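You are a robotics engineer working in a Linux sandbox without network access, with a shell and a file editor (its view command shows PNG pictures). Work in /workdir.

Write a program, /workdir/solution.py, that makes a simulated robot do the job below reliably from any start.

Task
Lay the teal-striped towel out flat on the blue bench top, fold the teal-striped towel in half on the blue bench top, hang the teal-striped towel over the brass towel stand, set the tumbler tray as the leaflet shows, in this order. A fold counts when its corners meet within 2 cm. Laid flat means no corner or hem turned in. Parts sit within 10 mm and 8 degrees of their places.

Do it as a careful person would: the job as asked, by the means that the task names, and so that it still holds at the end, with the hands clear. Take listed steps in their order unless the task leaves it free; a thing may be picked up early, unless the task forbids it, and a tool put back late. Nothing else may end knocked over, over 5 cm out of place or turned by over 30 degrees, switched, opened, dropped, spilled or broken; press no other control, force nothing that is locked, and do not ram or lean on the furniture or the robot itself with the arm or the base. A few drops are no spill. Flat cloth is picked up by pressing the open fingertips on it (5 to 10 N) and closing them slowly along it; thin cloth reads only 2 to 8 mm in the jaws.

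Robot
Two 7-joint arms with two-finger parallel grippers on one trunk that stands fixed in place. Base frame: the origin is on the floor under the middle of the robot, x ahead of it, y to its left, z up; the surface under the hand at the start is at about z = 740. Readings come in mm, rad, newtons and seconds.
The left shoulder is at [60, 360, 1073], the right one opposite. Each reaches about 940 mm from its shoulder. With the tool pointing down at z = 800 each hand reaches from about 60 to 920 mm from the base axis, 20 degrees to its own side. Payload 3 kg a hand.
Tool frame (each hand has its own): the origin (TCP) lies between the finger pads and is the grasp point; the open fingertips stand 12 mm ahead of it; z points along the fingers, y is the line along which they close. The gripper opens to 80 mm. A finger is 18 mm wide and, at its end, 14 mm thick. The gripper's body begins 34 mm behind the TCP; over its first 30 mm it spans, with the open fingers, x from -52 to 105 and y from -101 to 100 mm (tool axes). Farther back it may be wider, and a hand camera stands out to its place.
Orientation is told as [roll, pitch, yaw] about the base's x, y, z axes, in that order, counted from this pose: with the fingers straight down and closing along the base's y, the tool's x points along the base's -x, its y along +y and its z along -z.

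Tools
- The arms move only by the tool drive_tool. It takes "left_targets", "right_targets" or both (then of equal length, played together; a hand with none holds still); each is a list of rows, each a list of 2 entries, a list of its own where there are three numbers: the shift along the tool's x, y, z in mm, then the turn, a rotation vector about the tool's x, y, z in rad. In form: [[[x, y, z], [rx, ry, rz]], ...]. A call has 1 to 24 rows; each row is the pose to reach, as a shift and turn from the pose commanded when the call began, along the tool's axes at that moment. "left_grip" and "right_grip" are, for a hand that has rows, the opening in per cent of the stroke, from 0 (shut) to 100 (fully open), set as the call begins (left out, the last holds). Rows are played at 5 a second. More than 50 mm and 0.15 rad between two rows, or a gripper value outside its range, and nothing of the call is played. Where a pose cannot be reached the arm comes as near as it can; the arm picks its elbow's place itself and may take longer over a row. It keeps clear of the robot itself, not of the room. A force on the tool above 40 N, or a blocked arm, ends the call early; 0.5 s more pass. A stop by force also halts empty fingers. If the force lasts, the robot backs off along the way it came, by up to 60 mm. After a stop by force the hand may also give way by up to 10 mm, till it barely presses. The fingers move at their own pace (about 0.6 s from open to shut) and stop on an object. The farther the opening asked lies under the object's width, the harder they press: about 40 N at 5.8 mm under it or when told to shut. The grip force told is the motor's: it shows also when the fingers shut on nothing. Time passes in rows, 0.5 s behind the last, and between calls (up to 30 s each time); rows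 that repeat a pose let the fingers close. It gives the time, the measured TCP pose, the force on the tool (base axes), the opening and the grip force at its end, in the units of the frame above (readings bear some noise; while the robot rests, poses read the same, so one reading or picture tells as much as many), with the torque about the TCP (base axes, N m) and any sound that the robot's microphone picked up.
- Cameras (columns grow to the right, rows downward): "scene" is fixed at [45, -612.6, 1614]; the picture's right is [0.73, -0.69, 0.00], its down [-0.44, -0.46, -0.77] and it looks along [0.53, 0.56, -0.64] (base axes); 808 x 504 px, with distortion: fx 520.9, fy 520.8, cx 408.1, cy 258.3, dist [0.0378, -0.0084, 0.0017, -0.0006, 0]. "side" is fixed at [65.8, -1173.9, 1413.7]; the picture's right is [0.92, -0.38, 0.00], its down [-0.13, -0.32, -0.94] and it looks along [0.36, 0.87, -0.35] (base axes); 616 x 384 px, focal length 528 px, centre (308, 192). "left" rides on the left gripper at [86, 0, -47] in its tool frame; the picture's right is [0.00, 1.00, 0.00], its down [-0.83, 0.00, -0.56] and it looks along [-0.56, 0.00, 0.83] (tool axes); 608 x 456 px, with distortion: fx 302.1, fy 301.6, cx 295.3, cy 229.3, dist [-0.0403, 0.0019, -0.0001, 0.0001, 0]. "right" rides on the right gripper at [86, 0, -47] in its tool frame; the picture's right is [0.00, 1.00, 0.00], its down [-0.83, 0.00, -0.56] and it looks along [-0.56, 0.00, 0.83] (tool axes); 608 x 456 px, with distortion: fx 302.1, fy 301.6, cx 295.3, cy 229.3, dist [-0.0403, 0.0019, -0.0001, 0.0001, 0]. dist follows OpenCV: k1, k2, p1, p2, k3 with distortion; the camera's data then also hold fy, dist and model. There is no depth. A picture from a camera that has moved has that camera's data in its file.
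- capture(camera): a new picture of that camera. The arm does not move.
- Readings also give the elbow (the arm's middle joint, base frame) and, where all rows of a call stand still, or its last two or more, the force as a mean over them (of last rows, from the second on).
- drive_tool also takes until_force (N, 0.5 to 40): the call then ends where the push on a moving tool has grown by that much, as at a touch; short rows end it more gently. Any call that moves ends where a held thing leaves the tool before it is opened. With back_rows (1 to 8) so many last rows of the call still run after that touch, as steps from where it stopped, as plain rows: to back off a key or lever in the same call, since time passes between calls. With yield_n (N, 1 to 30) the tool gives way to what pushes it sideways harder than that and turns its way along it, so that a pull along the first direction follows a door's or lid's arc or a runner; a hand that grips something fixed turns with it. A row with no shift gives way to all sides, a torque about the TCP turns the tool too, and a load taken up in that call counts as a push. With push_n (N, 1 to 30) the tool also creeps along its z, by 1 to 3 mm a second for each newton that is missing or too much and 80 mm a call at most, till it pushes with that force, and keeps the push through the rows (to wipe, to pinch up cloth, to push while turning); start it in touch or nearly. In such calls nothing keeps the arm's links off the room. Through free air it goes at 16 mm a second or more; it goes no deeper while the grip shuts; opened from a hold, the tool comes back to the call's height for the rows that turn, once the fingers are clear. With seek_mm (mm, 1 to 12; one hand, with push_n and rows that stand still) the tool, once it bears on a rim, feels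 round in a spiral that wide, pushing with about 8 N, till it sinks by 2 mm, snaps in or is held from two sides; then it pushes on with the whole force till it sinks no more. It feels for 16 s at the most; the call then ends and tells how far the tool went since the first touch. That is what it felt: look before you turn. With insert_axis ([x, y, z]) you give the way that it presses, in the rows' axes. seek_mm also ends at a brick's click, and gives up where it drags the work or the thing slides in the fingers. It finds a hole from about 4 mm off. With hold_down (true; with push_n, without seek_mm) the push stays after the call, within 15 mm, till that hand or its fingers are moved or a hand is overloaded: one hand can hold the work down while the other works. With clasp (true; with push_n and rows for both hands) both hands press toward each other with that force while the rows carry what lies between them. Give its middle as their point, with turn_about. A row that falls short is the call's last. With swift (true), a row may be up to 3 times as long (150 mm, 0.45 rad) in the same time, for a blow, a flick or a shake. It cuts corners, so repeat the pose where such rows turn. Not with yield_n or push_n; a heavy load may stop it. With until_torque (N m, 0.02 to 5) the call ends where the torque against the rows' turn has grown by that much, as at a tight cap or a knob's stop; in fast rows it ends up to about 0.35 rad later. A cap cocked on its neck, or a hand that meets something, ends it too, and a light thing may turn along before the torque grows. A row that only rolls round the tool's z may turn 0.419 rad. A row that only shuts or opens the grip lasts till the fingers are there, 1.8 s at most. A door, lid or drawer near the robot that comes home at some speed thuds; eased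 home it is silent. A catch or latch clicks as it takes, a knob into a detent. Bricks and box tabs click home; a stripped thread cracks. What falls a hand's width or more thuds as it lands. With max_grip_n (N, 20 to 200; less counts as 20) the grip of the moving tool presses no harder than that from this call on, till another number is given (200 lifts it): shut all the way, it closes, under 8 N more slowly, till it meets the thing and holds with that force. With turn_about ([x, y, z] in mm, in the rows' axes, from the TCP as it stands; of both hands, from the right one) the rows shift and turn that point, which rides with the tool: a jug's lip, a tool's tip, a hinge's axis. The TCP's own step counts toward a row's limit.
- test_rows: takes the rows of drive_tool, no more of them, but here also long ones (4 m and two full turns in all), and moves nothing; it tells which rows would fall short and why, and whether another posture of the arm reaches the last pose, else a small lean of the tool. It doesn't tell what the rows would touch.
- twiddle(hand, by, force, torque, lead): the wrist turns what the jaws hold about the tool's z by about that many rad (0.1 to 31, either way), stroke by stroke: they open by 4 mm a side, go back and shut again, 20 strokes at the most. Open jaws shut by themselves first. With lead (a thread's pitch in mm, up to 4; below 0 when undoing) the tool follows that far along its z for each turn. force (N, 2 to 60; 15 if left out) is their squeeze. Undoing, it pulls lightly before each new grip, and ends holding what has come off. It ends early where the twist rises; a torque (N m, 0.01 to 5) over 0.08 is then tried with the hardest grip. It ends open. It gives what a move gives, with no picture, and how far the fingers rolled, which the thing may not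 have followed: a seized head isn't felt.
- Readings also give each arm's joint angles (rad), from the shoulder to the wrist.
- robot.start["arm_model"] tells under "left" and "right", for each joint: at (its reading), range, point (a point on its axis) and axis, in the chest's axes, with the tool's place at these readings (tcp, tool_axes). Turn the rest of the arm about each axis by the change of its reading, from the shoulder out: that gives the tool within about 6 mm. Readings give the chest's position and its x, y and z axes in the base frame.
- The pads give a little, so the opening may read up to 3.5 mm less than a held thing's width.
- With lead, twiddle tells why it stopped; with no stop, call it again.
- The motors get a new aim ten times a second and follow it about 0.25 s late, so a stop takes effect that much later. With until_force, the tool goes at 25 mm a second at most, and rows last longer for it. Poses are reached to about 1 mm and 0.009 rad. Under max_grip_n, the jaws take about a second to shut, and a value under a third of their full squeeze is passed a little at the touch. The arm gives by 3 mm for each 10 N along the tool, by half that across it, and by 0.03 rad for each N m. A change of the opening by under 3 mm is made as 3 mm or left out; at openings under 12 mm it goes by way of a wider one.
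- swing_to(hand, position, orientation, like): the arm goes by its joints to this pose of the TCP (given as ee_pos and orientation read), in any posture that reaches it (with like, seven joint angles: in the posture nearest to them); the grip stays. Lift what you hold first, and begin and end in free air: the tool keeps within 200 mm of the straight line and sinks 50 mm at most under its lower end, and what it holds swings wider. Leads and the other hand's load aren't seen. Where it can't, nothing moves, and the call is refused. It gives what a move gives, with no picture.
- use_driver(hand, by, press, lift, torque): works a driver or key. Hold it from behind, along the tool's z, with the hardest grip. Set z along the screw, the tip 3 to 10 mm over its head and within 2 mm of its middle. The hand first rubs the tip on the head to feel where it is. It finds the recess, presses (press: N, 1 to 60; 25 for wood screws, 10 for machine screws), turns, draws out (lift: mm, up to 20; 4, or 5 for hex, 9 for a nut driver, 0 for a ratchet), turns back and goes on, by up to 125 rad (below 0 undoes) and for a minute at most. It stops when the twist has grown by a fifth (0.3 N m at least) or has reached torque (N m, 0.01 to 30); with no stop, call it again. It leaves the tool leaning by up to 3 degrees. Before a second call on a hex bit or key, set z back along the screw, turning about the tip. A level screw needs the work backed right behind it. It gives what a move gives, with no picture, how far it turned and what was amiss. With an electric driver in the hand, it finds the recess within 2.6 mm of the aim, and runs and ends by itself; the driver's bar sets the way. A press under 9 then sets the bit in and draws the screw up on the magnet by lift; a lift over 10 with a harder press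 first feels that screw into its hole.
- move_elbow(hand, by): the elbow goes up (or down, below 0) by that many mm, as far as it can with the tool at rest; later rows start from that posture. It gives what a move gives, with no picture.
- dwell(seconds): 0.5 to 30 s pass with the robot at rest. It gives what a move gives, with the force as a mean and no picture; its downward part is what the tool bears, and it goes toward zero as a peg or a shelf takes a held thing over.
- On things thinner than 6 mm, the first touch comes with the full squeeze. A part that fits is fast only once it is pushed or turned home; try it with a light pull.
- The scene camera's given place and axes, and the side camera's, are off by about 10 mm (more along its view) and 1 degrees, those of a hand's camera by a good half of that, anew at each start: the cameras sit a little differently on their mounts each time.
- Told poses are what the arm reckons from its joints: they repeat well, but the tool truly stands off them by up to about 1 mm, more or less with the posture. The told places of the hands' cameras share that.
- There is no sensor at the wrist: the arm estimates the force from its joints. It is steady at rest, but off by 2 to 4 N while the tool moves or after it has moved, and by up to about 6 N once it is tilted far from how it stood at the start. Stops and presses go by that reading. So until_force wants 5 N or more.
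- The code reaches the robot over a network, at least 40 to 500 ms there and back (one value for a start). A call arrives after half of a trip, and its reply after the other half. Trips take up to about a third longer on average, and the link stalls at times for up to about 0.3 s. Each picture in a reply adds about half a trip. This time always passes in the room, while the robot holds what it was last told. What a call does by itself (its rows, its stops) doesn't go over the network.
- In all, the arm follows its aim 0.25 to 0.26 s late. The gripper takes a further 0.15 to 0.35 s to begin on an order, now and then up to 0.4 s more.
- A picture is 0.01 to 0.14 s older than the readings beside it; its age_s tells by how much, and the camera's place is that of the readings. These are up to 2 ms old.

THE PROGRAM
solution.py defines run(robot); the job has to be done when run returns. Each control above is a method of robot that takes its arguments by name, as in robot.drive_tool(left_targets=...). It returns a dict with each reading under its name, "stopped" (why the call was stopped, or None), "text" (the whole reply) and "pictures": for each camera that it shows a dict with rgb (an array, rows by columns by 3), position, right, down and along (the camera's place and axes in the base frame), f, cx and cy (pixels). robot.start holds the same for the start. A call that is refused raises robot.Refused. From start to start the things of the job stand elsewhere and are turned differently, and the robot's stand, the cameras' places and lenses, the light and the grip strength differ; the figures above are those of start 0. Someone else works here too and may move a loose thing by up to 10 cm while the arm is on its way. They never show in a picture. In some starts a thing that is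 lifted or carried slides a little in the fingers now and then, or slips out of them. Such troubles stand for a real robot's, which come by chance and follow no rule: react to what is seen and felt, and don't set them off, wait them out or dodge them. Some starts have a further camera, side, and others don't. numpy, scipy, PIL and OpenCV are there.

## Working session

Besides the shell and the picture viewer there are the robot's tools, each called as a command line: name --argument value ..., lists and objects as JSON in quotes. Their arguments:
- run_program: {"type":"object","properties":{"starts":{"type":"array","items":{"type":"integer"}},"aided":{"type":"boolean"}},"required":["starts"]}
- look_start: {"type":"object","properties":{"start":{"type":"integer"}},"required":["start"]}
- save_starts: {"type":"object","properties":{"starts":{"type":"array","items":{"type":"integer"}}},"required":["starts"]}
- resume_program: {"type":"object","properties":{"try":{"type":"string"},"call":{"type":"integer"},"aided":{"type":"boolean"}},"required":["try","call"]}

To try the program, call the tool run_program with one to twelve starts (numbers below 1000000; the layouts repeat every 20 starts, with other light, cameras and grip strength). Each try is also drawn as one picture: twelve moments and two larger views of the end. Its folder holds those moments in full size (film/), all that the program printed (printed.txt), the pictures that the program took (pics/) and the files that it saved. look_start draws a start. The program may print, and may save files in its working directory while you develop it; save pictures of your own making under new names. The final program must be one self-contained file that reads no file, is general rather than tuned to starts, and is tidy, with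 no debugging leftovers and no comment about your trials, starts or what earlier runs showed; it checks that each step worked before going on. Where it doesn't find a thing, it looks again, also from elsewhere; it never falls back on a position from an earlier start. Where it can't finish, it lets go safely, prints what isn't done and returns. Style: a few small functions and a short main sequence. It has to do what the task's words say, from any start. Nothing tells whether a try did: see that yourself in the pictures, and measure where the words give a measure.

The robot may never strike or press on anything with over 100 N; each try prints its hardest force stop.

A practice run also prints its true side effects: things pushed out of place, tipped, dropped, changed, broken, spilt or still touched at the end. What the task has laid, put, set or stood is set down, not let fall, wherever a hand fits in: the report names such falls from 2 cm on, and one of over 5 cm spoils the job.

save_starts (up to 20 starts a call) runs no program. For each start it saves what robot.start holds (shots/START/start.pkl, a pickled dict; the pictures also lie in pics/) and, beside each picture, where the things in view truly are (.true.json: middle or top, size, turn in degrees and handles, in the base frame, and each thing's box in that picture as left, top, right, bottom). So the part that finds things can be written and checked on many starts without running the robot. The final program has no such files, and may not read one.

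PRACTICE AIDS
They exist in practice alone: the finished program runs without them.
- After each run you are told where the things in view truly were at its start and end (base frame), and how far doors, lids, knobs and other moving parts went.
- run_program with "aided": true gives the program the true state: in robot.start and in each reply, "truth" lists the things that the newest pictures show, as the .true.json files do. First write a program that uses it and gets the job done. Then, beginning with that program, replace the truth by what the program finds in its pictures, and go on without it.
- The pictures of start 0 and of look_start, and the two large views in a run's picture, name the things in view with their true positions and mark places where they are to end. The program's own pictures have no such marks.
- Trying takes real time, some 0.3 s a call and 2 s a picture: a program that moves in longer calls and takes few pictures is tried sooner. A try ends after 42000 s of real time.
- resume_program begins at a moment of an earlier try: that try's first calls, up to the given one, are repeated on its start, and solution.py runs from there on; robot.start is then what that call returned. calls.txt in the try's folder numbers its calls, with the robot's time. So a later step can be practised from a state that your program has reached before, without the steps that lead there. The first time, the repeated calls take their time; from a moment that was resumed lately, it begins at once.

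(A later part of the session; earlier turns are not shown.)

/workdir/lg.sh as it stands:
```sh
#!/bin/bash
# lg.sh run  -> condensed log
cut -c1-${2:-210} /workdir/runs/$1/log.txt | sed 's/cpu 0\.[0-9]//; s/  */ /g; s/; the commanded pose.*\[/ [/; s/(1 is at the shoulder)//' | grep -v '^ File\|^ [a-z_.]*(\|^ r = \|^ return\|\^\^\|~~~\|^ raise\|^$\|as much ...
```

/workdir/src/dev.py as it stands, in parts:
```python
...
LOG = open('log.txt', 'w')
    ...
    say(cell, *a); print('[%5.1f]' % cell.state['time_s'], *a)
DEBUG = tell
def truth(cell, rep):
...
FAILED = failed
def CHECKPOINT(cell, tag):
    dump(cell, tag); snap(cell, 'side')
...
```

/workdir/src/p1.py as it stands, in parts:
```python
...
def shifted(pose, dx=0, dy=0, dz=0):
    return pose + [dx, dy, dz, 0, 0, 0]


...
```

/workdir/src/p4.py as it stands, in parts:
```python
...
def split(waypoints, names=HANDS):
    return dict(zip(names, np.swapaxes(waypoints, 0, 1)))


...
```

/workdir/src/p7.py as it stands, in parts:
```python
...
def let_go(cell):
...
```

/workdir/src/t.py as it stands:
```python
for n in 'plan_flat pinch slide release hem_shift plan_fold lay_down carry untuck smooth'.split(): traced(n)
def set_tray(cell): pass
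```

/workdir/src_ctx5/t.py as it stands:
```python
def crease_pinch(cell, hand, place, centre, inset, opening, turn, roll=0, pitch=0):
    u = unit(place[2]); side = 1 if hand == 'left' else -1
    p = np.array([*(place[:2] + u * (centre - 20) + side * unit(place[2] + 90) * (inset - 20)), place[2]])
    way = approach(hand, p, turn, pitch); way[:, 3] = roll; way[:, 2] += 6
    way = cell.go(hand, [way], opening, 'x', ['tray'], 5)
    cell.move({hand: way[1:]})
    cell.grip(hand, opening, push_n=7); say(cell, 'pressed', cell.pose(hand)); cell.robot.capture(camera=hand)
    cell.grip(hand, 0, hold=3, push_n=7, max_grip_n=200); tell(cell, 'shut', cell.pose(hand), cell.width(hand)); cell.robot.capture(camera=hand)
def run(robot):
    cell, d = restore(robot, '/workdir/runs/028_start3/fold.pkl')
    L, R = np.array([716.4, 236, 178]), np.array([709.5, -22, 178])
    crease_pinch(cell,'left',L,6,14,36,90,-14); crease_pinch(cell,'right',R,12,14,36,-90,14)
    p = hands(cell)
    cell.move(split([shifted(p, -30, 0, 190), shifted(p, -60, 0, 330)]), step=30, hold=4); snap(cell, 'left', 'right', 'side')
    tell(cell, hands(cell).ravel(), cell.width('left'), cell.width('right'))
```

run_program --starts '[0,1,2,4,5,6,8,9,10,11,12,15]'

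```text
start 0: the program crashed; ended at 1 s after 2 calls; force stops 0; side effects: none; picture: runs/041_start0/film.png
truly, at the start (base frame, mm): 
truly, at the end (base frame, mm): 
Traceback (most recent call last):
  File "solution.py", line 1405, in run
    persist(cell, survey)
    ~~~~~~~^^^^^^^^^^^^^^
  File "solution.py", line 1370, in persist
    if step(cell, *args):
       ~~~~^^^^^^^^^^^^^
  File "solution.py", line 636, in survey
    cell.move({hand: shifted(paths[hand], *aside) for hand in HANDS}, 80, hold=1)
    ~~~~~~~~~^^^^^^^^^^^^^^^^^^^^^^^^^^^^^^^^^^^^^^^^^^^^^^^^^^^^^^^^^^^^^^^^^^^^
  File "solution.py", line 508, in move
    poses = between([starts, *np.stack(list(paths.values()), 1)], step)
                              ~~~~~~~~^^^^^^^^^^^^^^^^^^^^^^^^^
ValueError: setting an array element with a sequence. The requested array has an inhomogeneous shape after 1 dimensions. The detected shape was (7,) + inhomogeneous part.

start 1: the program crashed; ended at 1 s after 2 calls; force stops 0; side effects: none; picture: runs/041_start1/film.png
truly, at the start (base frame, mm): 
truly, at the end (base frame, mm): 
Traceback (most recent call last):
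  File "solution.py", line 1405, in run
    persist(cell, survey)
    ~~~~~~~^^^^^^^^^^^^^^
  File "solution.py", line 1370, in persist
    if step(cell, *args):
       ~~~~^^^^^^^^^^^^^
  File "solution.py", line 636, in survey
    cell.move({hand: shifted(paths[hand], *aside) for hand in HANDS}, 80, hold=1)
    ~~~~~~~~~^^^^^^^^^^^^^^^^^^^^^^^^^^^^^^^^^^^^^^^^^^^^^^^^^^^^^^^^^^^^^^^^^^^^
  File "solution.py", line 508, in move
    poses = between([starts, *np.stack(list(paths.values()), 1)], step)
                              ~~~~~~~~^^^^^^^^^^^^^^^^^^^^^^^^^
ValueError: setting an array element with a sequence. The requested array has an inhomogeneous shape after 1 dimensions. The detected shape was (7,) + inhomogeneous part.

start 2: the program crashed; ended at 0 s after 2 calls; force stops 0; side effects: none; picture: runs/041_start2/film.png
truly, at the start (base frame, mm): 
truly, at the end (base frame, mm): 
Traceback (most recent call last):
  File "solution.py", line 1405, in run
    persist(cell, survey)
    ~~~~~~~^^^^^^^^^^^^^^
  File "solution.py", line 1370, in persist
    if step(cell, *args):
       ~~~~^^^^^^^^^^^^^
  File "solution.py", line 636, in survey
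    cell.move({hand: shifted(paths[hand], *aside) for hand in HANDS}, 80, hold=1)
    ~~~~~~~~~^^^^^^^^^^^^^^^^^^^^^^^^^^^^^^^^^^^^^^^^^^^^^^^^^^^^^^^^^^^^^^^^^^^^
  File "solution.py", line 508, in move
    poses = between([starts, *np.stack(list(paths.values()), 1)], step)
                              ~~~~~~~~^^^^^^^^^^^^^^^^^^^^^^^^^
ValueError: setting an array element with a sequence. The requested array has an inhomogeneous shape after 1 dimensions. The detected shape was (7,) + inhomogeneous part.

start 4: the program crashed; ended at 1 s after 2 calls; force stops 0; side effects: none; picture: runs/041_start4/film.png
truly, at the start (base frame, mm): 
truly, at the end (base frame, mm): 
Traceback (most recent call last):
  File "solution.py", line 1405, in run
    persist(cell, survey)
    ~~~~~~~^^^^^^^^^^^^^^
  File "solution.py", line 1370, in persist
    if step(cell, *args):
       ~~~~^^^^^^^^^^^^^
  File "solution.py", line 636, in survey
    cell.move({hand: shifted(paths[hand], *aside) for hand in HANDS}, 80, hold=1)
    ~~~~~~~~~^^^^^^^^^^^^^^^^^^^^^^^^^^^^^^^^^^^^^^^^^^^^^^^^^^^^^^^^^^^^^^^^^^^^
  File "solution.py", line 508, in move
    poses = between([starts, *np.stack(list(paths.values()), 1)], step)
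                              ~~~~~~~~^^^^^^^^^^^^^^^^^^^^^^^^^
ValueError: setting an array element with a sequence. The requested array has an inhomogeneous shape after 1 dimensions. The detected shape was (7,) + inhomogeneous part.

start 5: the program crashed; ended at 0 s after 2 calls; force stops 0; side effects: none; picture: runs/041_start5/film.png
truly, at the start (base frame, mm): 
truly, at the end (base frame, mm): 
Traceback (most recent call last):
  File "solution.py", line 1405, in run
    persist(cell, survey)
    ~~~~~~~^^^^^^^^^^^^^^
  File "solution.py", line 1370, in persist
    if step(cell, *args):
       ~~~~^^^^^^^^^^^^^
  File "solution.py", line 636, in survey
    cell.move({hand: shifted(paths[hand], *aside) for hand in HANDS}, 80, hold=1)
    ~~~~~~~~~^^^^^^^^^^^^^^^^^^^^^^^^^^^^^^^^^^^^^^^^^^^^^^^^^^^^^^^^^^^^^^^^^^^^
  File "solution.py", line 508, in move
    poses = between([starts, *np.stack(list(paths.values()), 1)], step)
                              ~~~~~~~~^^^^^^^^^^^^^^^^^^^^^^^^^
ValueError: setting an array element with a sequence. The requested array has an inhomogeneous shape after 1 dimensions. The detected shape was (7,) + inhomogeneous part.

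start 6: the program crashed; ended at 0 s after 2 calls; force stops 0; side effects: none; picture: runs/041_start6/film.png
truly, at the start (base frame, mm): 
truly, at the end (base frame, mm): 
Traceback (most recent call last):
  File "solution.py", line 1405, in run
    persist(cell, survey)
    ~~~~~~~^^^^^^^^^^^^^^
  File "solution.py", line 1370, in persist
    if step(cell, *args):
       ~~~~^^^^^^^^^^^^^
  File "solution.py", line 636, in survey
    cell.move({hand: shifted(paths[hand], *aside) for hand in HANDS}, 80, hold=1)
    ~~~~~~~~~^^^^^^^^^^^^^^^^^^^^^^^^^^^^^^^^^^^^^^^^^^^^^^^^^^^^^^^^^^^^^^^^^^^^
  File "solution.py", line 508, in move
    poses = between([starts, *np.stack(list(paths.values()), 1)], step)
                              ~~~~~~~~^^^^^^^^^^^^^^^^^^^^^^^^^
ValueError: setting an array element with a sequence. The requested array has an inhomogeneous shape after 1 dimensions. The detected shape was (7,) + inhomogeneous part.

start 8: the program crashed; ended at 0 s after 2 calls; force stops 0; side effects: none; picture: runs/041_start8/film.png
truly, at the start (base frame, mm): 
truly, at the end (base frame, mm): 
Traceback (most recent call last):
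  File "solution.py", line 1405, in run
    persist(cell, survey)
    ~~~~~~~^^^^^^^^^^^^^^
  File "solution.py", line 1370, in persist
    if step(cell, *args):
       ~~~~^^^^^^^^^^^^^
  File "solution.py", line 636, in survey
    cell.move({hand: shifted(paths[hand], *aside) for hand in HANDS}, 80, hold=1)
    ~~~~~~~~~^^^^^^^^^^^^^^^^^^^^^^^^^^^^^^^^^^^^^^^^^^^^^^^^^^^^^^^^^^^^^^^^^^^^
  File "solution.py", line 508, in move
    poses = between([starts, *np.stack(list(paths.values()), 1)], step)
                              ~~~~~~~~^^^^^^^^^^^^^^^^^^^^^^^^^
ValueError: setting an array element with a sequence. The requested array has an inhomogeneous shape after 1 dimensions. The detected shape was (7,) + inhomogeneous part.

start 9: the program crashed; ended at 0 s after 2 calls; force stops 0; side effects: none; picture: runs/041_start9/film.png
truly, at the start (base frame, mm): 
truly, at the end (base frame, mm): 
Traceback (most recent call last):
  File "solution.py", line 1405, in run
    persist(cell, survey)
    ~~~~~~~^^^^^^^^^^^^^^
  File "solution.py", line 1370, in persist
    if step(cell, *args):
       ~~~~^^^^^^^^^^^^^
  File "solution.py", line 636, in survey
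    cell.move({hand: shifted(paths[hand], *aside) for hand in HANDS}, 80, hold=1)
    ~~~~~~~~~^^^^^^^^^^^^^^^^^^^^^^^^^^^^^^^^^^^^^^^^^^^^^^^^^^^^^^^^^^^^^^^^^^^^
  File "solution.py", line 508, in move
    poses = between([starts, *np.stack(list(paths.values()), 1)], step)
                              ~~~~~~~~^^^^^^^^^^^^^^^^^^^^^^^^^
ValueError: setting an array element with a sequence. The requested array has an inhomogeneous shape after 1 dimensions. The detected shape was (7,) + inhomogeneous part.

start 10: the program crashed; ended at 1 s after 2 calls; force stops 0; side effects: none; picture: runs/041_start10/film.png
truly, at the start (base frame, mm): 
truly, at the end (base frame, mm): 
Traceback (most recent call last):
  File "solution.py", line 1405, in run
    persist(cell, survey)
    ~~~~~~~^^^^^^^^^^^^^^
  File "solution.py", line 1370, in persist
    if step(cell, *args):
       ~~~~^^^^^^^^^^^^^
  File "solution.py", line 636, in survey
    cell.move({hand: shifted(paths[hand], *aside) for hand in HANDS}, 80, hold=1)
    ~~~~~~~~~^^^^^^^^^^^^^^^^^^^^^^^^^^^^^^^^^^^^^^^^^^^^^^^^^^^^^^^^^^^^^^^^^^^^
  File "solution.py", line 508, in move
    poses = between([starts, *np.stack(list(paths.values()), 1)], step)
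                              ~~~~~~~~^^^^^^^^^^^^^^^^^^^^^^^^^
ValueError: setting an array element with a sequence. The requested array has an inhomogeneous shape after 1 dimensions. The detected shape was (7,) + inhomogeneous part.

start 11: the program crashed; ended at 0 s after 2 calls; force stops 0; side effects: none; picture: runs/041_start11/film.png
truly, at the start (base frame, mm): 
truly, at the end (base frame, mm): 
Traceback (most recent call last):
  File "solution.py", line 1405, in run
    persist(cell, survey)
    ~~~~~~~^^^^^^^^^^^^^^
  File "solution.py", line 1370, in persist
    if step(cell, *args):
       ~~~~^^^^^^^^^^^^^
  File "solution.py", line 636, in survey
    cell.move({hand: shifted(paths[hand], *aside) for hand in HANDS}, 80, hold=1)
    ~~~~~~~~~^^^^^^^^^^^^^^^^^^^^^^^^^^^^^^^^^^^^^^^^^^^^^^^^^^^^^^^^^^^^^^^^^^^^
  File "solution.py", line 508, in move
    poses = between([starts, *np.stack(list(paths.values()), 1)], step)
                              ~~~~~~~~^^^^^^^^^^^^^^^^^^^^^^^^^
ValueError: setting an array element with a sequence. The requested array has an inhomogeneous shape after 1 dimensions. The detected shape was (7,) + inhomogeneous part.

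start 12: the program crashed; ended at 0 s after 2 calls; force stops 0; side effects: none; picture: runs/041_start12/film.png
truly, at the start (base frame, mm): 
truly, at the end (base frame, mm): 
Traceback (most recent call last):
  File "solution.py", line 1405, in run
    persist(cell, survey)
    ~~~~~~~^^^^^^^^^^^^^^
  File "solution.py", line 1370, in persist
    if step(cell, *args):
       ~~~~^^^^^^^^^^^^^
  File "solution.py", line 636, in survey
    cell.move({hand: shifted(paths[hand], *aside) for hand in HANDS}, 80, hold=1)
    ~~~~~~~~~^^^^^^^^^^^^^^^^^^^^^^^^^^^^^^^^^^^^^^^^^^^^^^^^^^^^^^^^^^^^^^^^^^^^
  File "solution.py", line 508, in move
    poses = between([starts, *np.stack(list(paths.values()), 1)], step)
                              ~~~~~~~~^^^^^^^^^^^^^^^^^^^^^^^^^
ValueError: setting an array element with a sequence. The requested array has an inhomogeneous shape after 1 dimensions. The detected shape was (7,) + inhomogeneous part.

start 15: the program crashed; ended at 1 s after 2 calls; force stops 0; side effects: none; picture: runs/041_start15/film.png
truly, at the start (base frame, mm): 
truly, at the end (base frame, mm): 
Traceback (most recent call last):
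  File "solution.py", line 1405, in run
    persist(cell, survey)
    ~~~~~~~^^^^^^^^^^^^^^
  File "solution.py", line 1370, in persist
    if step(cell, *args):
       ~~~~^^^^^^^^^^^^^
  File "solution.py", line 636, in survey
    cell.move({hand: shifted(paths[hand], *aside) for hand in HANDS}, 80, hold=1)
    ~~~~~~~~~^^^^^^^^^^^^^^^^^^^^^^^^^^^^^^^^^^^^^^^^^^^^^^^^^^^^^^^^^^^^^^^^^^^^
  File "solution.py", line 508, in move
    poses = between([starts, *np.stack(list(paths.values()), 1)], step)
                              ~~~~~~~~^^^^^^^^^^^^^^^^^^^^^^^^^
ValueError: setting an array element with a sequence. The requested array has an inhomogeneous shape after 1 dimensions. The detected shape was (7,) + inhomogeneous part.
```

```bash
cd /workdir && sed -i 's/    return pose + \[dx, dy, dz, 0, 0, 0\]/    return np.add(pose, [dx, dy, dz, 0, 0, 0])/' src/p1.py && cat >> src/dev.py <<'E'
_run = run
def run(robot):
    try: _run(robot)
    except Exception as e:
        print(traceback.format_exc(), file=LOG, flush=True); print('CRASH', repr(e)[:150], [(f.name, f.lineno) for f in traceback.extract_tb(e.__traceback__)][-4:])
E
sed -i 's/^DEBUG = tell/DEBUG = say/' src/dev.py; ./make.sh src/dev.py src/t.py
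```

```text
1492 solution.py
```

run_program --starts '[3]' --aided true

```text
start 3: the program ran to its end; ended at 245 s after 145 calls; force stops 0; side effects: none; picture: runs/042_start3/film.png
truly, at the start (base frame, mm): teal-striped towel middle [614.0, 87.0, 760.0], its own corners [[484.0, 23.0, 743.0], [598.0, 62.0, 743.0], [721.0, 75.0, 762.0], [536.0, 245.0, 744.0]], 33% lying open; blue bench top top [815.0, 20.0, 740.0], turned -90.0 degrees; tumbler tray middle [548.0, -314.0, 744.0], turned 85.0 degrees; round mat middle [838.0, -199.0, 784.0], turned -18.0 degrees; tooth glass middle [678.0, -288.0, 783.0], turned -87.0 degrees; round mat middle [824.0, -241.0, 784.0], turned -18.0 degrees; tooth glass middle [719.0, -385.0, 783.0], turned -122.0 degrees
truly, at the end (base frame, mm): teal-striped towel middle [691.0, 410.0, 913.0], its own corners [[841.0, 436.0, 869.0], [551.0, 430.0, 874.0], [545.0, 426.0, 852.0], [838.0, 431.0, 856.0]], 13% lying open; blue bench top top [815.0, 20.0, 740.0], turned -90.0 degrees; tumbler tray middle [548.0, -314.0, 744.0], turned 85.0 degrees; round mat middle [838.0, -199.0, 784.0], turned -18.0 degrees; tooth glass middle [678.0, -288.0, 783.0], turned -87.0 degrees; round mat middle [824.0, -241.0, 784.0], turned -18.0 degrees; tooth glass middle [719.0, -385.0, 783.0], turned -122.0 degrees
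The job is done.
```

```bash
cd /workdir && ./lg.sh 042_start3 190 | grep -v "locate\|no reach\|carry"; python3 - <<'E'
import glob
print(' '.join(f.split('/')[-1][:-4] for f in sorted(glob.glob('/workdir/runs/042_start3/pics/*.png'))[14:]))
E
```

```text
[ 11.0] CHECKPOINT survey
[ 11.0] TRUTH [[484.0, 23.0, 743.0], [598.0, 62.0, 743.0], [721.0, 75.0, 762.0], [536.0, 245.0, 744.0]] 0.33 800.0
[ 22.0] flat [0.9, 0.8, 0.5, 0.49] [315. 313. 313. 315.] [551. 225. 510. 28. 552. 221. 501. 37.]
[ 22.0] plan_flat [646. 96. 0.] L [ 602. 101. 1134. 0. 9. 0.] 0.0 R [ 421. -378. 1120. -0. 0. 33.] 80.2 
[ 37.5] pinch left L [ 549. 219. 756. 0. -0. -103.] 6.5 R [ 421. -378. 1120. -0. 0. 33.] 80.2 
[ 52.1] pinch right L [593. 266. 829. -0. 0. -90.] 3.4 R [513. 32. 757. 0. -0. 54.] 4.2 
[ 70.7] release L [521. 283. 824. -0. 31. -90.] 44.1 R [ 521. -153. 823. -0. 0. 90.] 43.7 
[ 78.2] flat [0.86, 0.92, 0.86, 0.81] [45. 35. 4. 45.] [ 517. 266. 535. -139. 765. 319. 781. -117.]
[ 78.2] blunt [7. 3. 4. 5.]
[ 88.6] slide left L [487. 309. 854. -0. 0. -65.] 0.0 R [ 420. -378. 1120. 0. 0. 32.] 79.4 
[ 88.6] smooth left L [487. 309. 854. -0. 0. -65.] 0.0 R [ 420. -378. 1120. 0. 0. 32.] 79.4 
[ 93.2] flat [0.91, 0.93, 0.86, 0.85] [0. 5. 0. 5.] [ 489. 308. 530. -134. 747. 331. 782. -110.]
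[ 93.2] blunt [3. 3. 6. 3.]
[ 93.2] CHECKPOINT flat
[ 93.2] TRUTH [[511.0, -151.0, 749.0], [801.0, -127.0, 746.0], [762.0, 348.0, 743.0], [468.0, 319.0, 743.0]] 1.0 751.0
[ 97.8] hem_shift [-37. 20.] L [ 621. -61. 1087. 0. 9. 0.] 0.0 R [ 420. -378. 1120. -0. -0. 33.] 79.4 
[108.1] slide left L [608. 9. 854. -0. 1. -65.] 69.5 R [ 420. -378. 1120. -0. -0. 33.] 79.4 
[112.7] hem_shift L [ 583. -40. 1086. -0. 9. 0.] 0.0 R [ 420. -378. 1120. -0. 0. 32.] 79.4 
[125.6] pinch left L [ 507. -115. 756. 0. -0. 6.] 6.5 R [ 420. -378. 1121. -0. 0. 32.] 79.4 
[141.8] pinch right L [ 506. -115. 798. -30. -0. 6.] 6.5 R [ 742. -114. 757. -0. 10. 187.] 4.6 
[141.8] plan_fold [496. 116. 0.] L [ 506. -115. 798. -30. -0. 6.] 6.5 R [ 742. -114. 757. -0. 10. 187.] 4.6 
[158.9] lower [496. 116. 0.] [498. 113. -0.] [2. 3.] 252.0
[166.2] release L [510. 239. 834. -0. -0. -90.] 44.1 R [508. -14. 834. 0. -0. 90.] 43.7 
[166.2] released False False
[174.5] fold error [-2. 12. 1. -0.] [498. 113. -0.]
[174.5] CHECKPOINT fold
[174.5] TRUTH [[501.0, 264.0, 747.0], [501.0, -27.0, 751.0], [501.0, -37.0, 748.0], [504.0, 261.0, 743.0]] 0.51 759.0
[190.2] pinch left L [668. 241. 759. 0. 0. -94.] 12.5 R [ 420. -378. 1120. -0. -0. 33.] 79.8 
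[200.9] pinch right L [668. 241. 759. 0. 0. -94.] 12.5 R [670. -19. 760. -0. 0. 96.] 14.4 
[235.8] hangs 1.00
[235.8] CHECKPOINT hang
[235.8] TRUTH [[841.0, 436.0, 869.0], [551.0, 430.0, 874.0], [545.0, 426.0, 852.0], [838.0, 431.0, 856.0]] 0.13 970.0
[244.4] hangs 1.00
026_left 035_right 038_right 056_left 070_left 071_side 077_left 090_left 094_left 103_right 106_right 118_left 119_right 123_left 124_right 130_left 131_side 137_left 140_left 147_right 167_left 168_side 175_left
```

run_program --starts '[0,1,2,4,5,6,8,9,10,11,12,15]'

```text
start 0: the program ran to its end; ended at 225 s after 145 calls; force stops 0; side effects: none; picture: runs/043_start0/film.png
truly, at the start (base frame, mm): 
truly, at the end (base frame, mm): 
The job is done.

start 1: the program ran to its end; ended at 277 s after 184 calls; force stops 0; side effects: none; picture: runs/043_start1/film.png
truly, at the start (base frame, mm): 
truly, at the end (base frame, mm): 
The job is done.

start 2: the program ran to its end; ended at 193 s after 145 calls; force stops 0; side effects: none; picture: runs/043_start2/film.png
truly, at the start (base frame, mm): 
truly, at the end (base frame, mm): 
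The job is done.

start 4: the program ran to its end; ended at 340 s after 188 calls; force stops 0; side effects: none; picture: runs/043_start4/film.png
truly, at the start (base frame, mm): 
truly, at the end (base frame, mm): 
[139.0] SETBACK stopped in row 3 (right hand): the held thing left the tool; the commanded pose is now the measured one fold_step>fold_over>lay_lower_half>carry>move
The job is done.

start 5: the program ran to its end; ended at 275 s after 200 calls; force stops 0; side effects: none; picture: runs/043_start5/film.png
truly, at the start (base frame, mm): 
truly, at the end (base frame, mm): 
The job is done.

start 6: the program ran to its end; ended at 100 s after 141 calls; force stops 0; side effects: none; picture: runs/043_start6/film.png
truly, at the start (base frame, mm): 
truly, at the end (base frame, mm): 
[ 17.3] SETBACK there is no room to lay the towel out flat_step>plan_flat>choose
[ 22.8] SETBACK there is no room to lay the towel out flat_step>plan_flat>choose
[ 28.6] SETBACK there is no room to lay the towel out flat_step>plan_flat>choose
[ 34.1] SETBACK there is no room to lay the towel out flat_step>plan_flat>choose
[ 39.5] SETBACK there is no room to lay the towel out flat_step>plan_flat>choose
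[ 39.5] SETBACK there is no room to lay the towel out towel_steps>persist
[ 45.5] SETBACK there is no room to lay the towel out flat_step>plan_flat>choose
[ 50.9] SETBACK there is no room to lay the towel out flat_step>plan_flat>choose
[ 56.8] SETBACK there is no room to lay the towel out flat_step>plan_flat>choose
[ 62.3] SETBACK there is no room to lay the towel out flat_step>plan_flat>choose
[ 67.8] SETBACK there is no room to lay the towel out flat_step>plan_flat>choose
[ 67.8] SETBACK there is no room to lay the towel out towel_steps>persist
[ 73.7] SETBACK there is no room to lay the towel out flat_step>plan_flat>choose
[ 79.2] SETBACK there is no room to lay the towel out flat_step>plan_flat>choose
[ 85.0] SETBACK there is no room to lay the towel out flat_step>plan_flat>choose
[ 90.5] SETBACK there is no room to lay the towel out flat_step>plan_flat>choose
[ 96.0] SETBACK there is no room to lay the towel out flat_step>plan_flat>choose
[ 96.0] SETBACK there is no room to lay the towel out towel_steps>persist
Not done: lay the towel flat, fold it and hang it; set the tumbler tray (there is no room to lay the towel out).

start 8: the program ran to its end; ended at 194 s after 145 calls; force stops 0; side effects: none; picture: runs/043_start8/film.png
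truly, at the start (base frame, mm): 
truly, at the end (base frame, mm): 
The job is done.

start 9: the program ran to its end; ended at 288 s after 198 calls; force stops 0; side effects: none; picture: runs/043_start9/film.png
truly, at the start (base frame, mm): 
truly, at the end (base frame, mm): 
[139.1] SETBACK stopped in row 1 (right hand): the held thing left the tool; the commanded pose is now the measured one fold_step>pinch>move
The job is done.

start 10: the program ran to its end; ended at 265 s after 162 calls; force stops 0; side effects: none; picture: runs/043_start10/film.png
truly, at the start (base frame, mm): 
truly, at the end (base frame, mm): 
[126.2] SETBACK stopped in row 1 (left hand): the held thing left the tool; the commanded pose is now the measured one fold_step>pinch>move
The job is done.

start 11: the program ran to its end; ended at 538 s after 472 calls; force stops 0; side effects: none; picture: runs/043_start11/film.png
truly, at the start (base frame, mm): 
truly, at the end (base frame, mm): 
[115.6] SETBACK there is no room to fold the towel fold_step>fold_over>lay_lower_half>plan_fold>choose
[225.9] SETBACK there is no room to hang the towel hang_step>choose
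[262.1] SETBACK there is no room to hang the towel hang_step>choose
[297.1] SETBACK there is no room to hang the towel hang_step>choose
[307.1] SETBACK there is no room to hang the towel towel_steps>persist
[478.3] SETBACK there is no room to pinch the towel flat_step>take_near_edge>pinch>go>choose
[484.4] SETBACK there is no room to pinch the towel flat_step>take_near_edge>pinch>go>choose
[490.5] SETBACK there is no room to pinch the towel flat_step>take_near_edge>pinch>go>choose
[496.5] SETBACK there is no room to pinch the towel flat_step>take_near_edge>pinch>go>choose
[503.3] SETBACK there is no room to pinch the towel flat_step>take_near_edge>pinch>go>choose
[503.3] SETBACK there is no room to pinch the towel towel_steps>persist
[510.9] SETBACK there is no room to pinch the towel flat_step>take_near_edge>pinch>go>choose
[517.5] SETBACK there is no room to pinch the towel flat_step>take_near_edge>pinch>go>choose
[523.7] SETBACK there is no room to pinch the towel flat_step>take_near_edge>pinch>go>choose
[530.3] SETBACK there is no room to pinch the towel flat_step>take_near_edge>pinch>go>choose
[537.0] SETBACK there is no room to pinch the towel flat_step>take_near_edge>pinch>go>choose
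[537.0] SETBACK there is no room to pinch the towel towel_steps>persist
Not done: lay the towel flat, fold it and hang it; set the tumbler tray (there is no room to pinch the towel).

start 12: the program ran to its end; ended at 433 s after 406 calls; force stops 2, the hardest at 45 N; side effects: none; picture: runs/043_start12/film.png
truly, at the start (base frame, mm): 
truly, at the end (base frame, mm): 
[ 51.0] SETBACK stopped in row 6 (left hand): the held thing left the tool; the commanded pose is now the measured one flat_step>spread>carry>move
[ 76.8] SETBACK the fingers did not catch the towel flat_step>take_near_edge>pinch
[ 95.1] SETBACK the fingers did not catch the towel flat_step>take_near_edge>pinch
[118.0] SETBACK the towel's second corner does not show flat_step>take_near_edge>bare_right_corner
[142.7] SETBACK stopped in row 3 (left hand): the force on the tool passed its limit at 45 N (the readings are from after the stop); the flat_step>take_near_edge>pinch>move
[146.4] SETBACK stopped in row 3 (left hand): the force on the tool passed its limit at 45 N (the readings are from after the stop); the towel_steps>persist
[169.7] SETBACK the towel's second corner does not show flat_step>take_near_edge>bare_right_corner
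[197.2] SETBACK the towel's second corner does not show flat_step>take_near_edge>bare_right_corner
[225.2] SETBACK the towel's second corner does not show flat_step>take_near_edge>bare_right_corner
[252.0] SETBACK the towel's second corner does not show flat_step>take_near_edge>bare_right_corner
[278.4] SETBACK the towel's second corner does not show flat_step>take_near_edge>bare_right_corner
[285.6] SETBACK the towel's second corner does not show towel_steps>persist
[309.5] SETBACK the towel's second corner does not show flat_step>take_near_edge>bare_right_corner
[338.3] SETBACK the towel's second corner does not show flat_step>take_near_edge>bare_right_corner
[369.9] SETBACK the towel's second corner does not show flat_step>take_near_edge>bare_right_corner
[400.8] SETBACK the towel's second corner does not show flat_step>take_near_edge>bare_right_corner
[426.1] SETBACK stopped in row 3 (left hand): the force on the tool passed its limit at 45 N (the readings are from after the stop); the flat_step>take_near_edge>pinch>move
[430.1] SETBACK stopped in row 3 (left hand): the force on the tool passed its limit at 45 N (the readings are from after the stop); the towel_steps>persist
Not done: lay the towel flat, fold it and hang it; set the tumbler tray (stopped in row 3 (left hand): the force on the tool passed its limit at 45 N (the readings are from after the stop); the commanded pose is now the measured one).

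start 15: the program ran to its end; ended at 232 s after 143 calls; force stops 0; side effects: none; picture: runs/043_start15/film.png
truly, at the start (base frame, mm): 
truly, at the end (base frame, mm): 
The job is done.
```

```bash
cd /workdir
for s in 4 9 10; do echo == $s; ./lg.sh 043_start$s 170 | grep -v "locate\|no reach\|CHECKP\|^ \|Traceb\|<run\|smooth\|untuck" | sed -n '2,40p' | grep -B4 -A9 SETBACK; done
```

```text
== 4
[105.2] hem_shift L [ 472. 0. 1086. 0. 9. 0.] 0.0 R [ 420. -378. 1120. -0. -0. 33.] 79.4 
[119.1] pinch left L [385. -70. 755. 0. -0. 3.] 5.9 R [ 420. -378. 1120. 0. -0. 32.] 79.4 
[136.9] pinch right L [385. -69. 799. -30. -0. 3.] 5.9 R [620. -90. 758. 0. 20. 154.] 2.7 
[136.9] plan_fold [344. 162. 0.] L [385. -69. 799. -30. -0. 3.] 5.9 R [620. -90. 758. 0. 20. 154.] 2.7 
[139.0] SETBACK stopped in row 3 (right hand): the held thing left the tool; the commanded pose is now the measured one fold_step>fold_over>lay_lower_half>carry>move
[146.4] release L [346. -22. 823. -30. -0. -3.] 43.7 R [610. -74. 826. 0. 20. 168.] 0.0 
[146.4] lay_down L [346. -22. 823. -30. -0. -3.] 43.7 R [610. -74. 826. 0. 20. 168.] 0.0 
[163.6] hem_shift [-14. 20.] L [ 518. -12. 1088. 0. 16. -0.] 0.0 R [ 421. -378. 1121. 0. 0. 32.] 80.0 
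[175.0] slide left L [463. 37. 853. -0. 0. -65.] 69.5 R [ 421. -378. 1121. 0. 0. 32.] 80.0 
[181.0] hem_shift L [ 474. -15. 1087. -0. 16. 0.] 0.0 R [ 420. -378. 1120. 0. 0. 32.] 80.0 
[191.8] pinch left L [342. -74. 756. 0. -1. -8.] 4.4 R [ 420. -378. 1120. 0. 0. 32.] 80.0 
[225.5] pinch right L [342. -74. 799. -30. -0. -8.] 4.4 R [ 573. -120. 758. 0. 20. 154.] 4.0 
[225.5] plan_fold [344. 162. 0.] L [342. -74. 799. -30. -0. -8.] 4.4 R [ 573. -120. 758. 0. 20. 154.] 4.0 
[235.1] carry False L [ 299. 288. 1234. 0. 0. -90.] 4.4 R [ 297. 35. 1233. 0. -0. 91.] 3.6 
== 9
[ 95.5] hem_shift [-24. 80.] L [ 382. 30. 1086. 0. 9. -0.] 0.0 R [ 420. -378. 1120. -0. 0. 32.] 79.9 
[104.9] slide left L [380. 162. 853. -0. 0. -65.] 69.6 R [ 420. -378. 1119. 0. 0. 32.] 79.9 
[109.0] hem_shift L [ 358. 110. 1086. 0. 9. 0.] 0.0 R [ 420. -378. 1120. 0. 0. 33.] 79.9 
[120.5] pinch left L [279. 29. 756. -0. 0. 5.] 5.9 R [ 420. -378. 1120. 0. 0. 33.] 79.9 
[139.1] SETBACK stopped in row 1 (right hand): the held thing left the tool; the commanded pose is now the measured one fold_step>pinch>move
[156.1] hem_shift [-5. 40.] L [ 403. 102. 1088. 0. 16. 0.] 0.0 R [ 419. -378. 1120. 0. 0. 32.] 79.5 
[165.3] slide left L [380. 166. 854. 0. 0. -65.] 69.9 R [ 419. -378. 1120. 0. 0. 32.] 79.5 
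[169.6] hem_shift L [ 395. 115. 1088. -0. 16. -0.] 0.0 R [ 420. -378. 1120. -0. -0. 32.] 79.5 
[181.8] pinch left L [275. 34. 756. 0. -0. 6.] 5.9 R [ 420. -378. 1120. -0. -0. 32.] 79.5 
[196.9] pinch right L [275. 34. 800. -30. -0. 6.] 5.9 R [515. 49. 757. -0. 10. 174.] 4.1 
[196.9] plan_fold [320. 185. 0.] L [275. 34. 800. -30. -0. 6.] 5.9 R [515. 49. 757. -0. 10. 174.] 4.1 
[206.5] carry False L [ 274. 311. 1234. 0. -0. -90.] 5.9 R [ 274. 60. 1231. 0. 0. 90.] 3.7 
[214.6] carry False L [434. 311. 860. -0. 0. -90.] 5.9 R [436. 59. 860. -0. 0. 90.] 3.7 
[214.6] lower [320. 185. 0.] [337. 181. -2.] [3. 3.] 257.0
== 10
[ 89.3] blunt [5. 5. 6. 4.]
[ 95.7] hem_shift [-30. 80.] L [ 464. -220. 1086. 0. 9. 0.] 0.0 R [ 420. -377. 1120. -0. 0. 33.] 79.6 
[107.5] slide left L [466. -87. 853. -0. 0. -65.] 70.0 R [ 420. -378. 1120. -0. 0. 33.] 79.6 
[112.2] hem_shift L [ 433. -138. 1086. -0. 9. 0.] 0.0 R [ 420. -378. 1120. 0. 0. 32.] 79.6 
[126.2] SETBACK stopped in row 1 (left hand): the held thing left the tool; the commanded pose is now the measured one fold_step>pinch>move
[126.2] lay_down L [ 355. -212. 793. 0. 0. -3.] 0.0 R [ 420. -378. 1120. 0. 0. 32.] 79.6 
[135.0] hem_shift L [ 481. -154. 1087. -0. 16. -0.] 0.0 R [ 420. -378. 1120. 0. -0. 32.] 79.6 
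[145.6] pinch left L [ 346. -217. 756. 0. -0. -3.] 4.4 R [ 420. -378. 1120. 0. 0. 32.] 79.6 
[165.1] pinch right L [ 346. -217. 799. -30. 0. -2.] 4.4 R [ 582. -235. 759. -0. 20. 157.] 4.8 
[165.1] plan_fold [280. -33. 0.] L [ 346. -217. 799. -30. 0. -2.] 4.4 R [ 582. -235. 759. -0. 20. 157.] 4.8 
[174.2] carry False L [ 233. 93. 1234. 0. 0. -90.] 4.4 R [ 235. -157. 1232. 0. 0. 90.] 4.4 
[182.6] carry False L [393. 91. 861. -0. -0. -90.] 4.4 R [ 396. -160. 861. -0. 0. 90.] 4.4 
[182.6] lower [280. -33. 0.] [285. -42. -1.] [5. 2.] 254.0
[186.3] carry False L [320. 84. 774. 0. 0. -91.] 4.4 R [ 315. -169. 774. -0. -0. 89.] 4.4 
```

```bash
cd /workdir && for s in 0 1 2 4 5 8 9 10 15; do echo == $s $(./lg.sh 043_start$s 170 | grep -E "blunt|fold error|lower|hangs|hem_shift \[" | sed 's/^\[[ 0-9.]*\] //; s/ L \[.*//' | tr '\n' ';'); done; ./lg.sh 043_start12 170 | grep -v "locate\|no reach\|CHECKP\|^ \|Traceb\|<run\|smooth\|untuck" | head -14
```

```text
== 0 blunt [7. 6. 6. 4.];blunt [5. 6. 8. 5.];hem_shift [-6. 60.];lower [316. 95. 0.] [327. 95. -0.] [2. 5.] 255.0;fold error [-2. 9. -2. -1.] [327. 95. -0.];hangs 1.00;hangs 1.00;
== 1 blunt [ 3. 18. 3. 22.];blunt [ 3. 18. 4. 6.];blunt [2. 8. 6. 3.];blunt [2. 6. 4. 5.];blunt [2. 6. 5. 3.];hem_shift [-18. 20.];lower [396. 116. 0.] [405. 115. -1.] [2. 3.] 254.0;fold error [-3. 6. -2. -2.] [405. 115. -1.];hangs 1.00;hangs 1.00;
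== 2 blunt [5. 5. 6. 5.];blunt [4. 5. 6. 4.];blunt [3. 3. 5. 3.];lower [346. 65. 0.] [365. 62. -2.] [3. 2.] 252.0;fold error [-4. -1. -0. -8.] [365. 62. -2.];hangs 1.00;hangs 1.00;
== 4 blunt [3. 6. 5. 7.];hem_shift [-0. 40.];SETBACK stopped in row 3 (right hand): the held thing left the tool; the commanded pose is now the measured one fold_step>fold_over>lay_lower_half>carry>move; lower = lay_lower_half(cell);hem_shift [-14. 20.];lower [344. 162. 0.] [341. 155. 2.] [3. 4.] 255.0;fold error [-6. 1. -4. -5.] [341. 155. 2.];hangs 1.00;hangs 1.00;
== 5 blunt [32. 6. 4. 5.];blunt [3. 5. 3. 5.];blunt [5. 3. 3. 6.];blunt [3. 4. 4. 4.];blunt [3. 1. 3. 5.];blunt [2. 3. 4. 4.];blunt [2. 5. 3. 4.];hem_shift [-56. 80.];lower [280. -34. 0.] [287. -34. -1.] [3. 3.] 254.0;fold error [-2. 2. 4. -9.] [287. -34. -1.];hangs 1.00;hangs 1.00;
== 8 blunt [7. 7. 5. 7.];blunt [2. 7. 3. 7.];hem_shift [-23. 60.];lower [280. 46. 0.] [295. 43. 3.] [3. 5.] 255.0;fold error [-2. 1. 1. -7.] [295. 43. 3.];hangs 1.00;hangs 1.00;
== 9 blunt [15. 6. 5. 6.];blunt [3. 6. 6. 4.];blunt [3. 4. 7. 3.];hem_shift [-24. 80.];hem_shift [-5. 40.];lower [320. 185. 0.] [337. 181. -2.] [3. 3.] 257.0;fold error [-5. 1. -6. -4.] [337. 181. -2.];hangs 1.00;hangs 1.00;
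== 10 blunt [33. 4. 4. 3.];blunt [5. 5. 6. 4.];hem_shift [-30. 80.];lower [280. -33. 0.] [285. -42. -1.] [5. 2.] 254.0;fold error [-3. -0. -2. -2.] [285. -42. -1.];hangs 1.00;hangs 0.95;
== 15 blunt [ 4. 10. 6. 6.];blunt [4. 6. 4. 5.];lower [346. 66. 0.] [345. 63. -1.] [2. 2.] 254.0;fold error [-2. 4. 1. -5.] [345. 63. -1.];hangs 0.91;hangs 0.91;
[ 16.8] flat [0.86, 0.74, 0.45, 0.45] [297. 303. 303. 297.] [447. 192. 518. -8. 551. 196. 512. -11.]
[ 16.8] plan_flat [486. 148. 0.] L [ 452. 148. 1134. 0. 9. 0.] 0.0 R [ 421. -378. 1120. 0. 0. 32.] 80.0 
[ 25.9] pinch left L [451. 188. 756. 0. 0. -84.] 10.4 R [ 420. -378. 1120. 0. 0. 32.] 80.0 
[ 45.9] pinch right L [519. 313. 827. -0. 0. -90.] 10.4 R [496. 1. 758. -0. -0. 76.] 4.3 
[ 49.3] carry False L [ 586. 343. 1120. 0. 0. -90.] 10.3 R [ 586. -47. 1116. 0. 0. 90.] 4.1 
[ 51.0] SETBACK stopped in row 6 (left hand): the held thing left the tool; the commanded pose is now the measured one flat_step>spread>carry>move
[ 68.4] flat [0.4, 0.75, 0.42, 0.41] [409. 345. 345. 409.] [554. 150. 551. 45. 643. 182. 603. 61.]
[ 68.4] plan_flat [486. 148. 0.] L [ 500. 147. 1138. -0. 16. 0.] 0.0 R [ 420. -377. 1120. 0. -0. 32.] 79.9 
[ 76.8] SETBACK the fingers did not catch the towel flat_step>take_near_edge>pinch
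[ 76.8] lay_down L [553. 85. 857. -0. 0. -88.] 36.0 R [ 420. -378. 1120. 0. -0. 32.] 79.9 
[ 85.5] flat [0.46, 0.74, 0.42, 0.41] [421. 362. 362. 421.] [558. 135. 554. 43. 645. 160. 604. 59.]
[ 85.5] plan_flat [486. 148. 0.] L [ 404. 148. 1126. 0. 2. 0.] 0.0 R [ 420. -379. 1120. -0. 0. 32.] 79.9 
[ 95.1] SETBACK the fingers did not catch the towel flat_step>take_near_edge>pinch
[ 95.1] lay_down L [540. 71. 856. -0. -0. -7.] 36.0 R [ 419. -379. 1120. -0. 0. 32.] 79.9 
```

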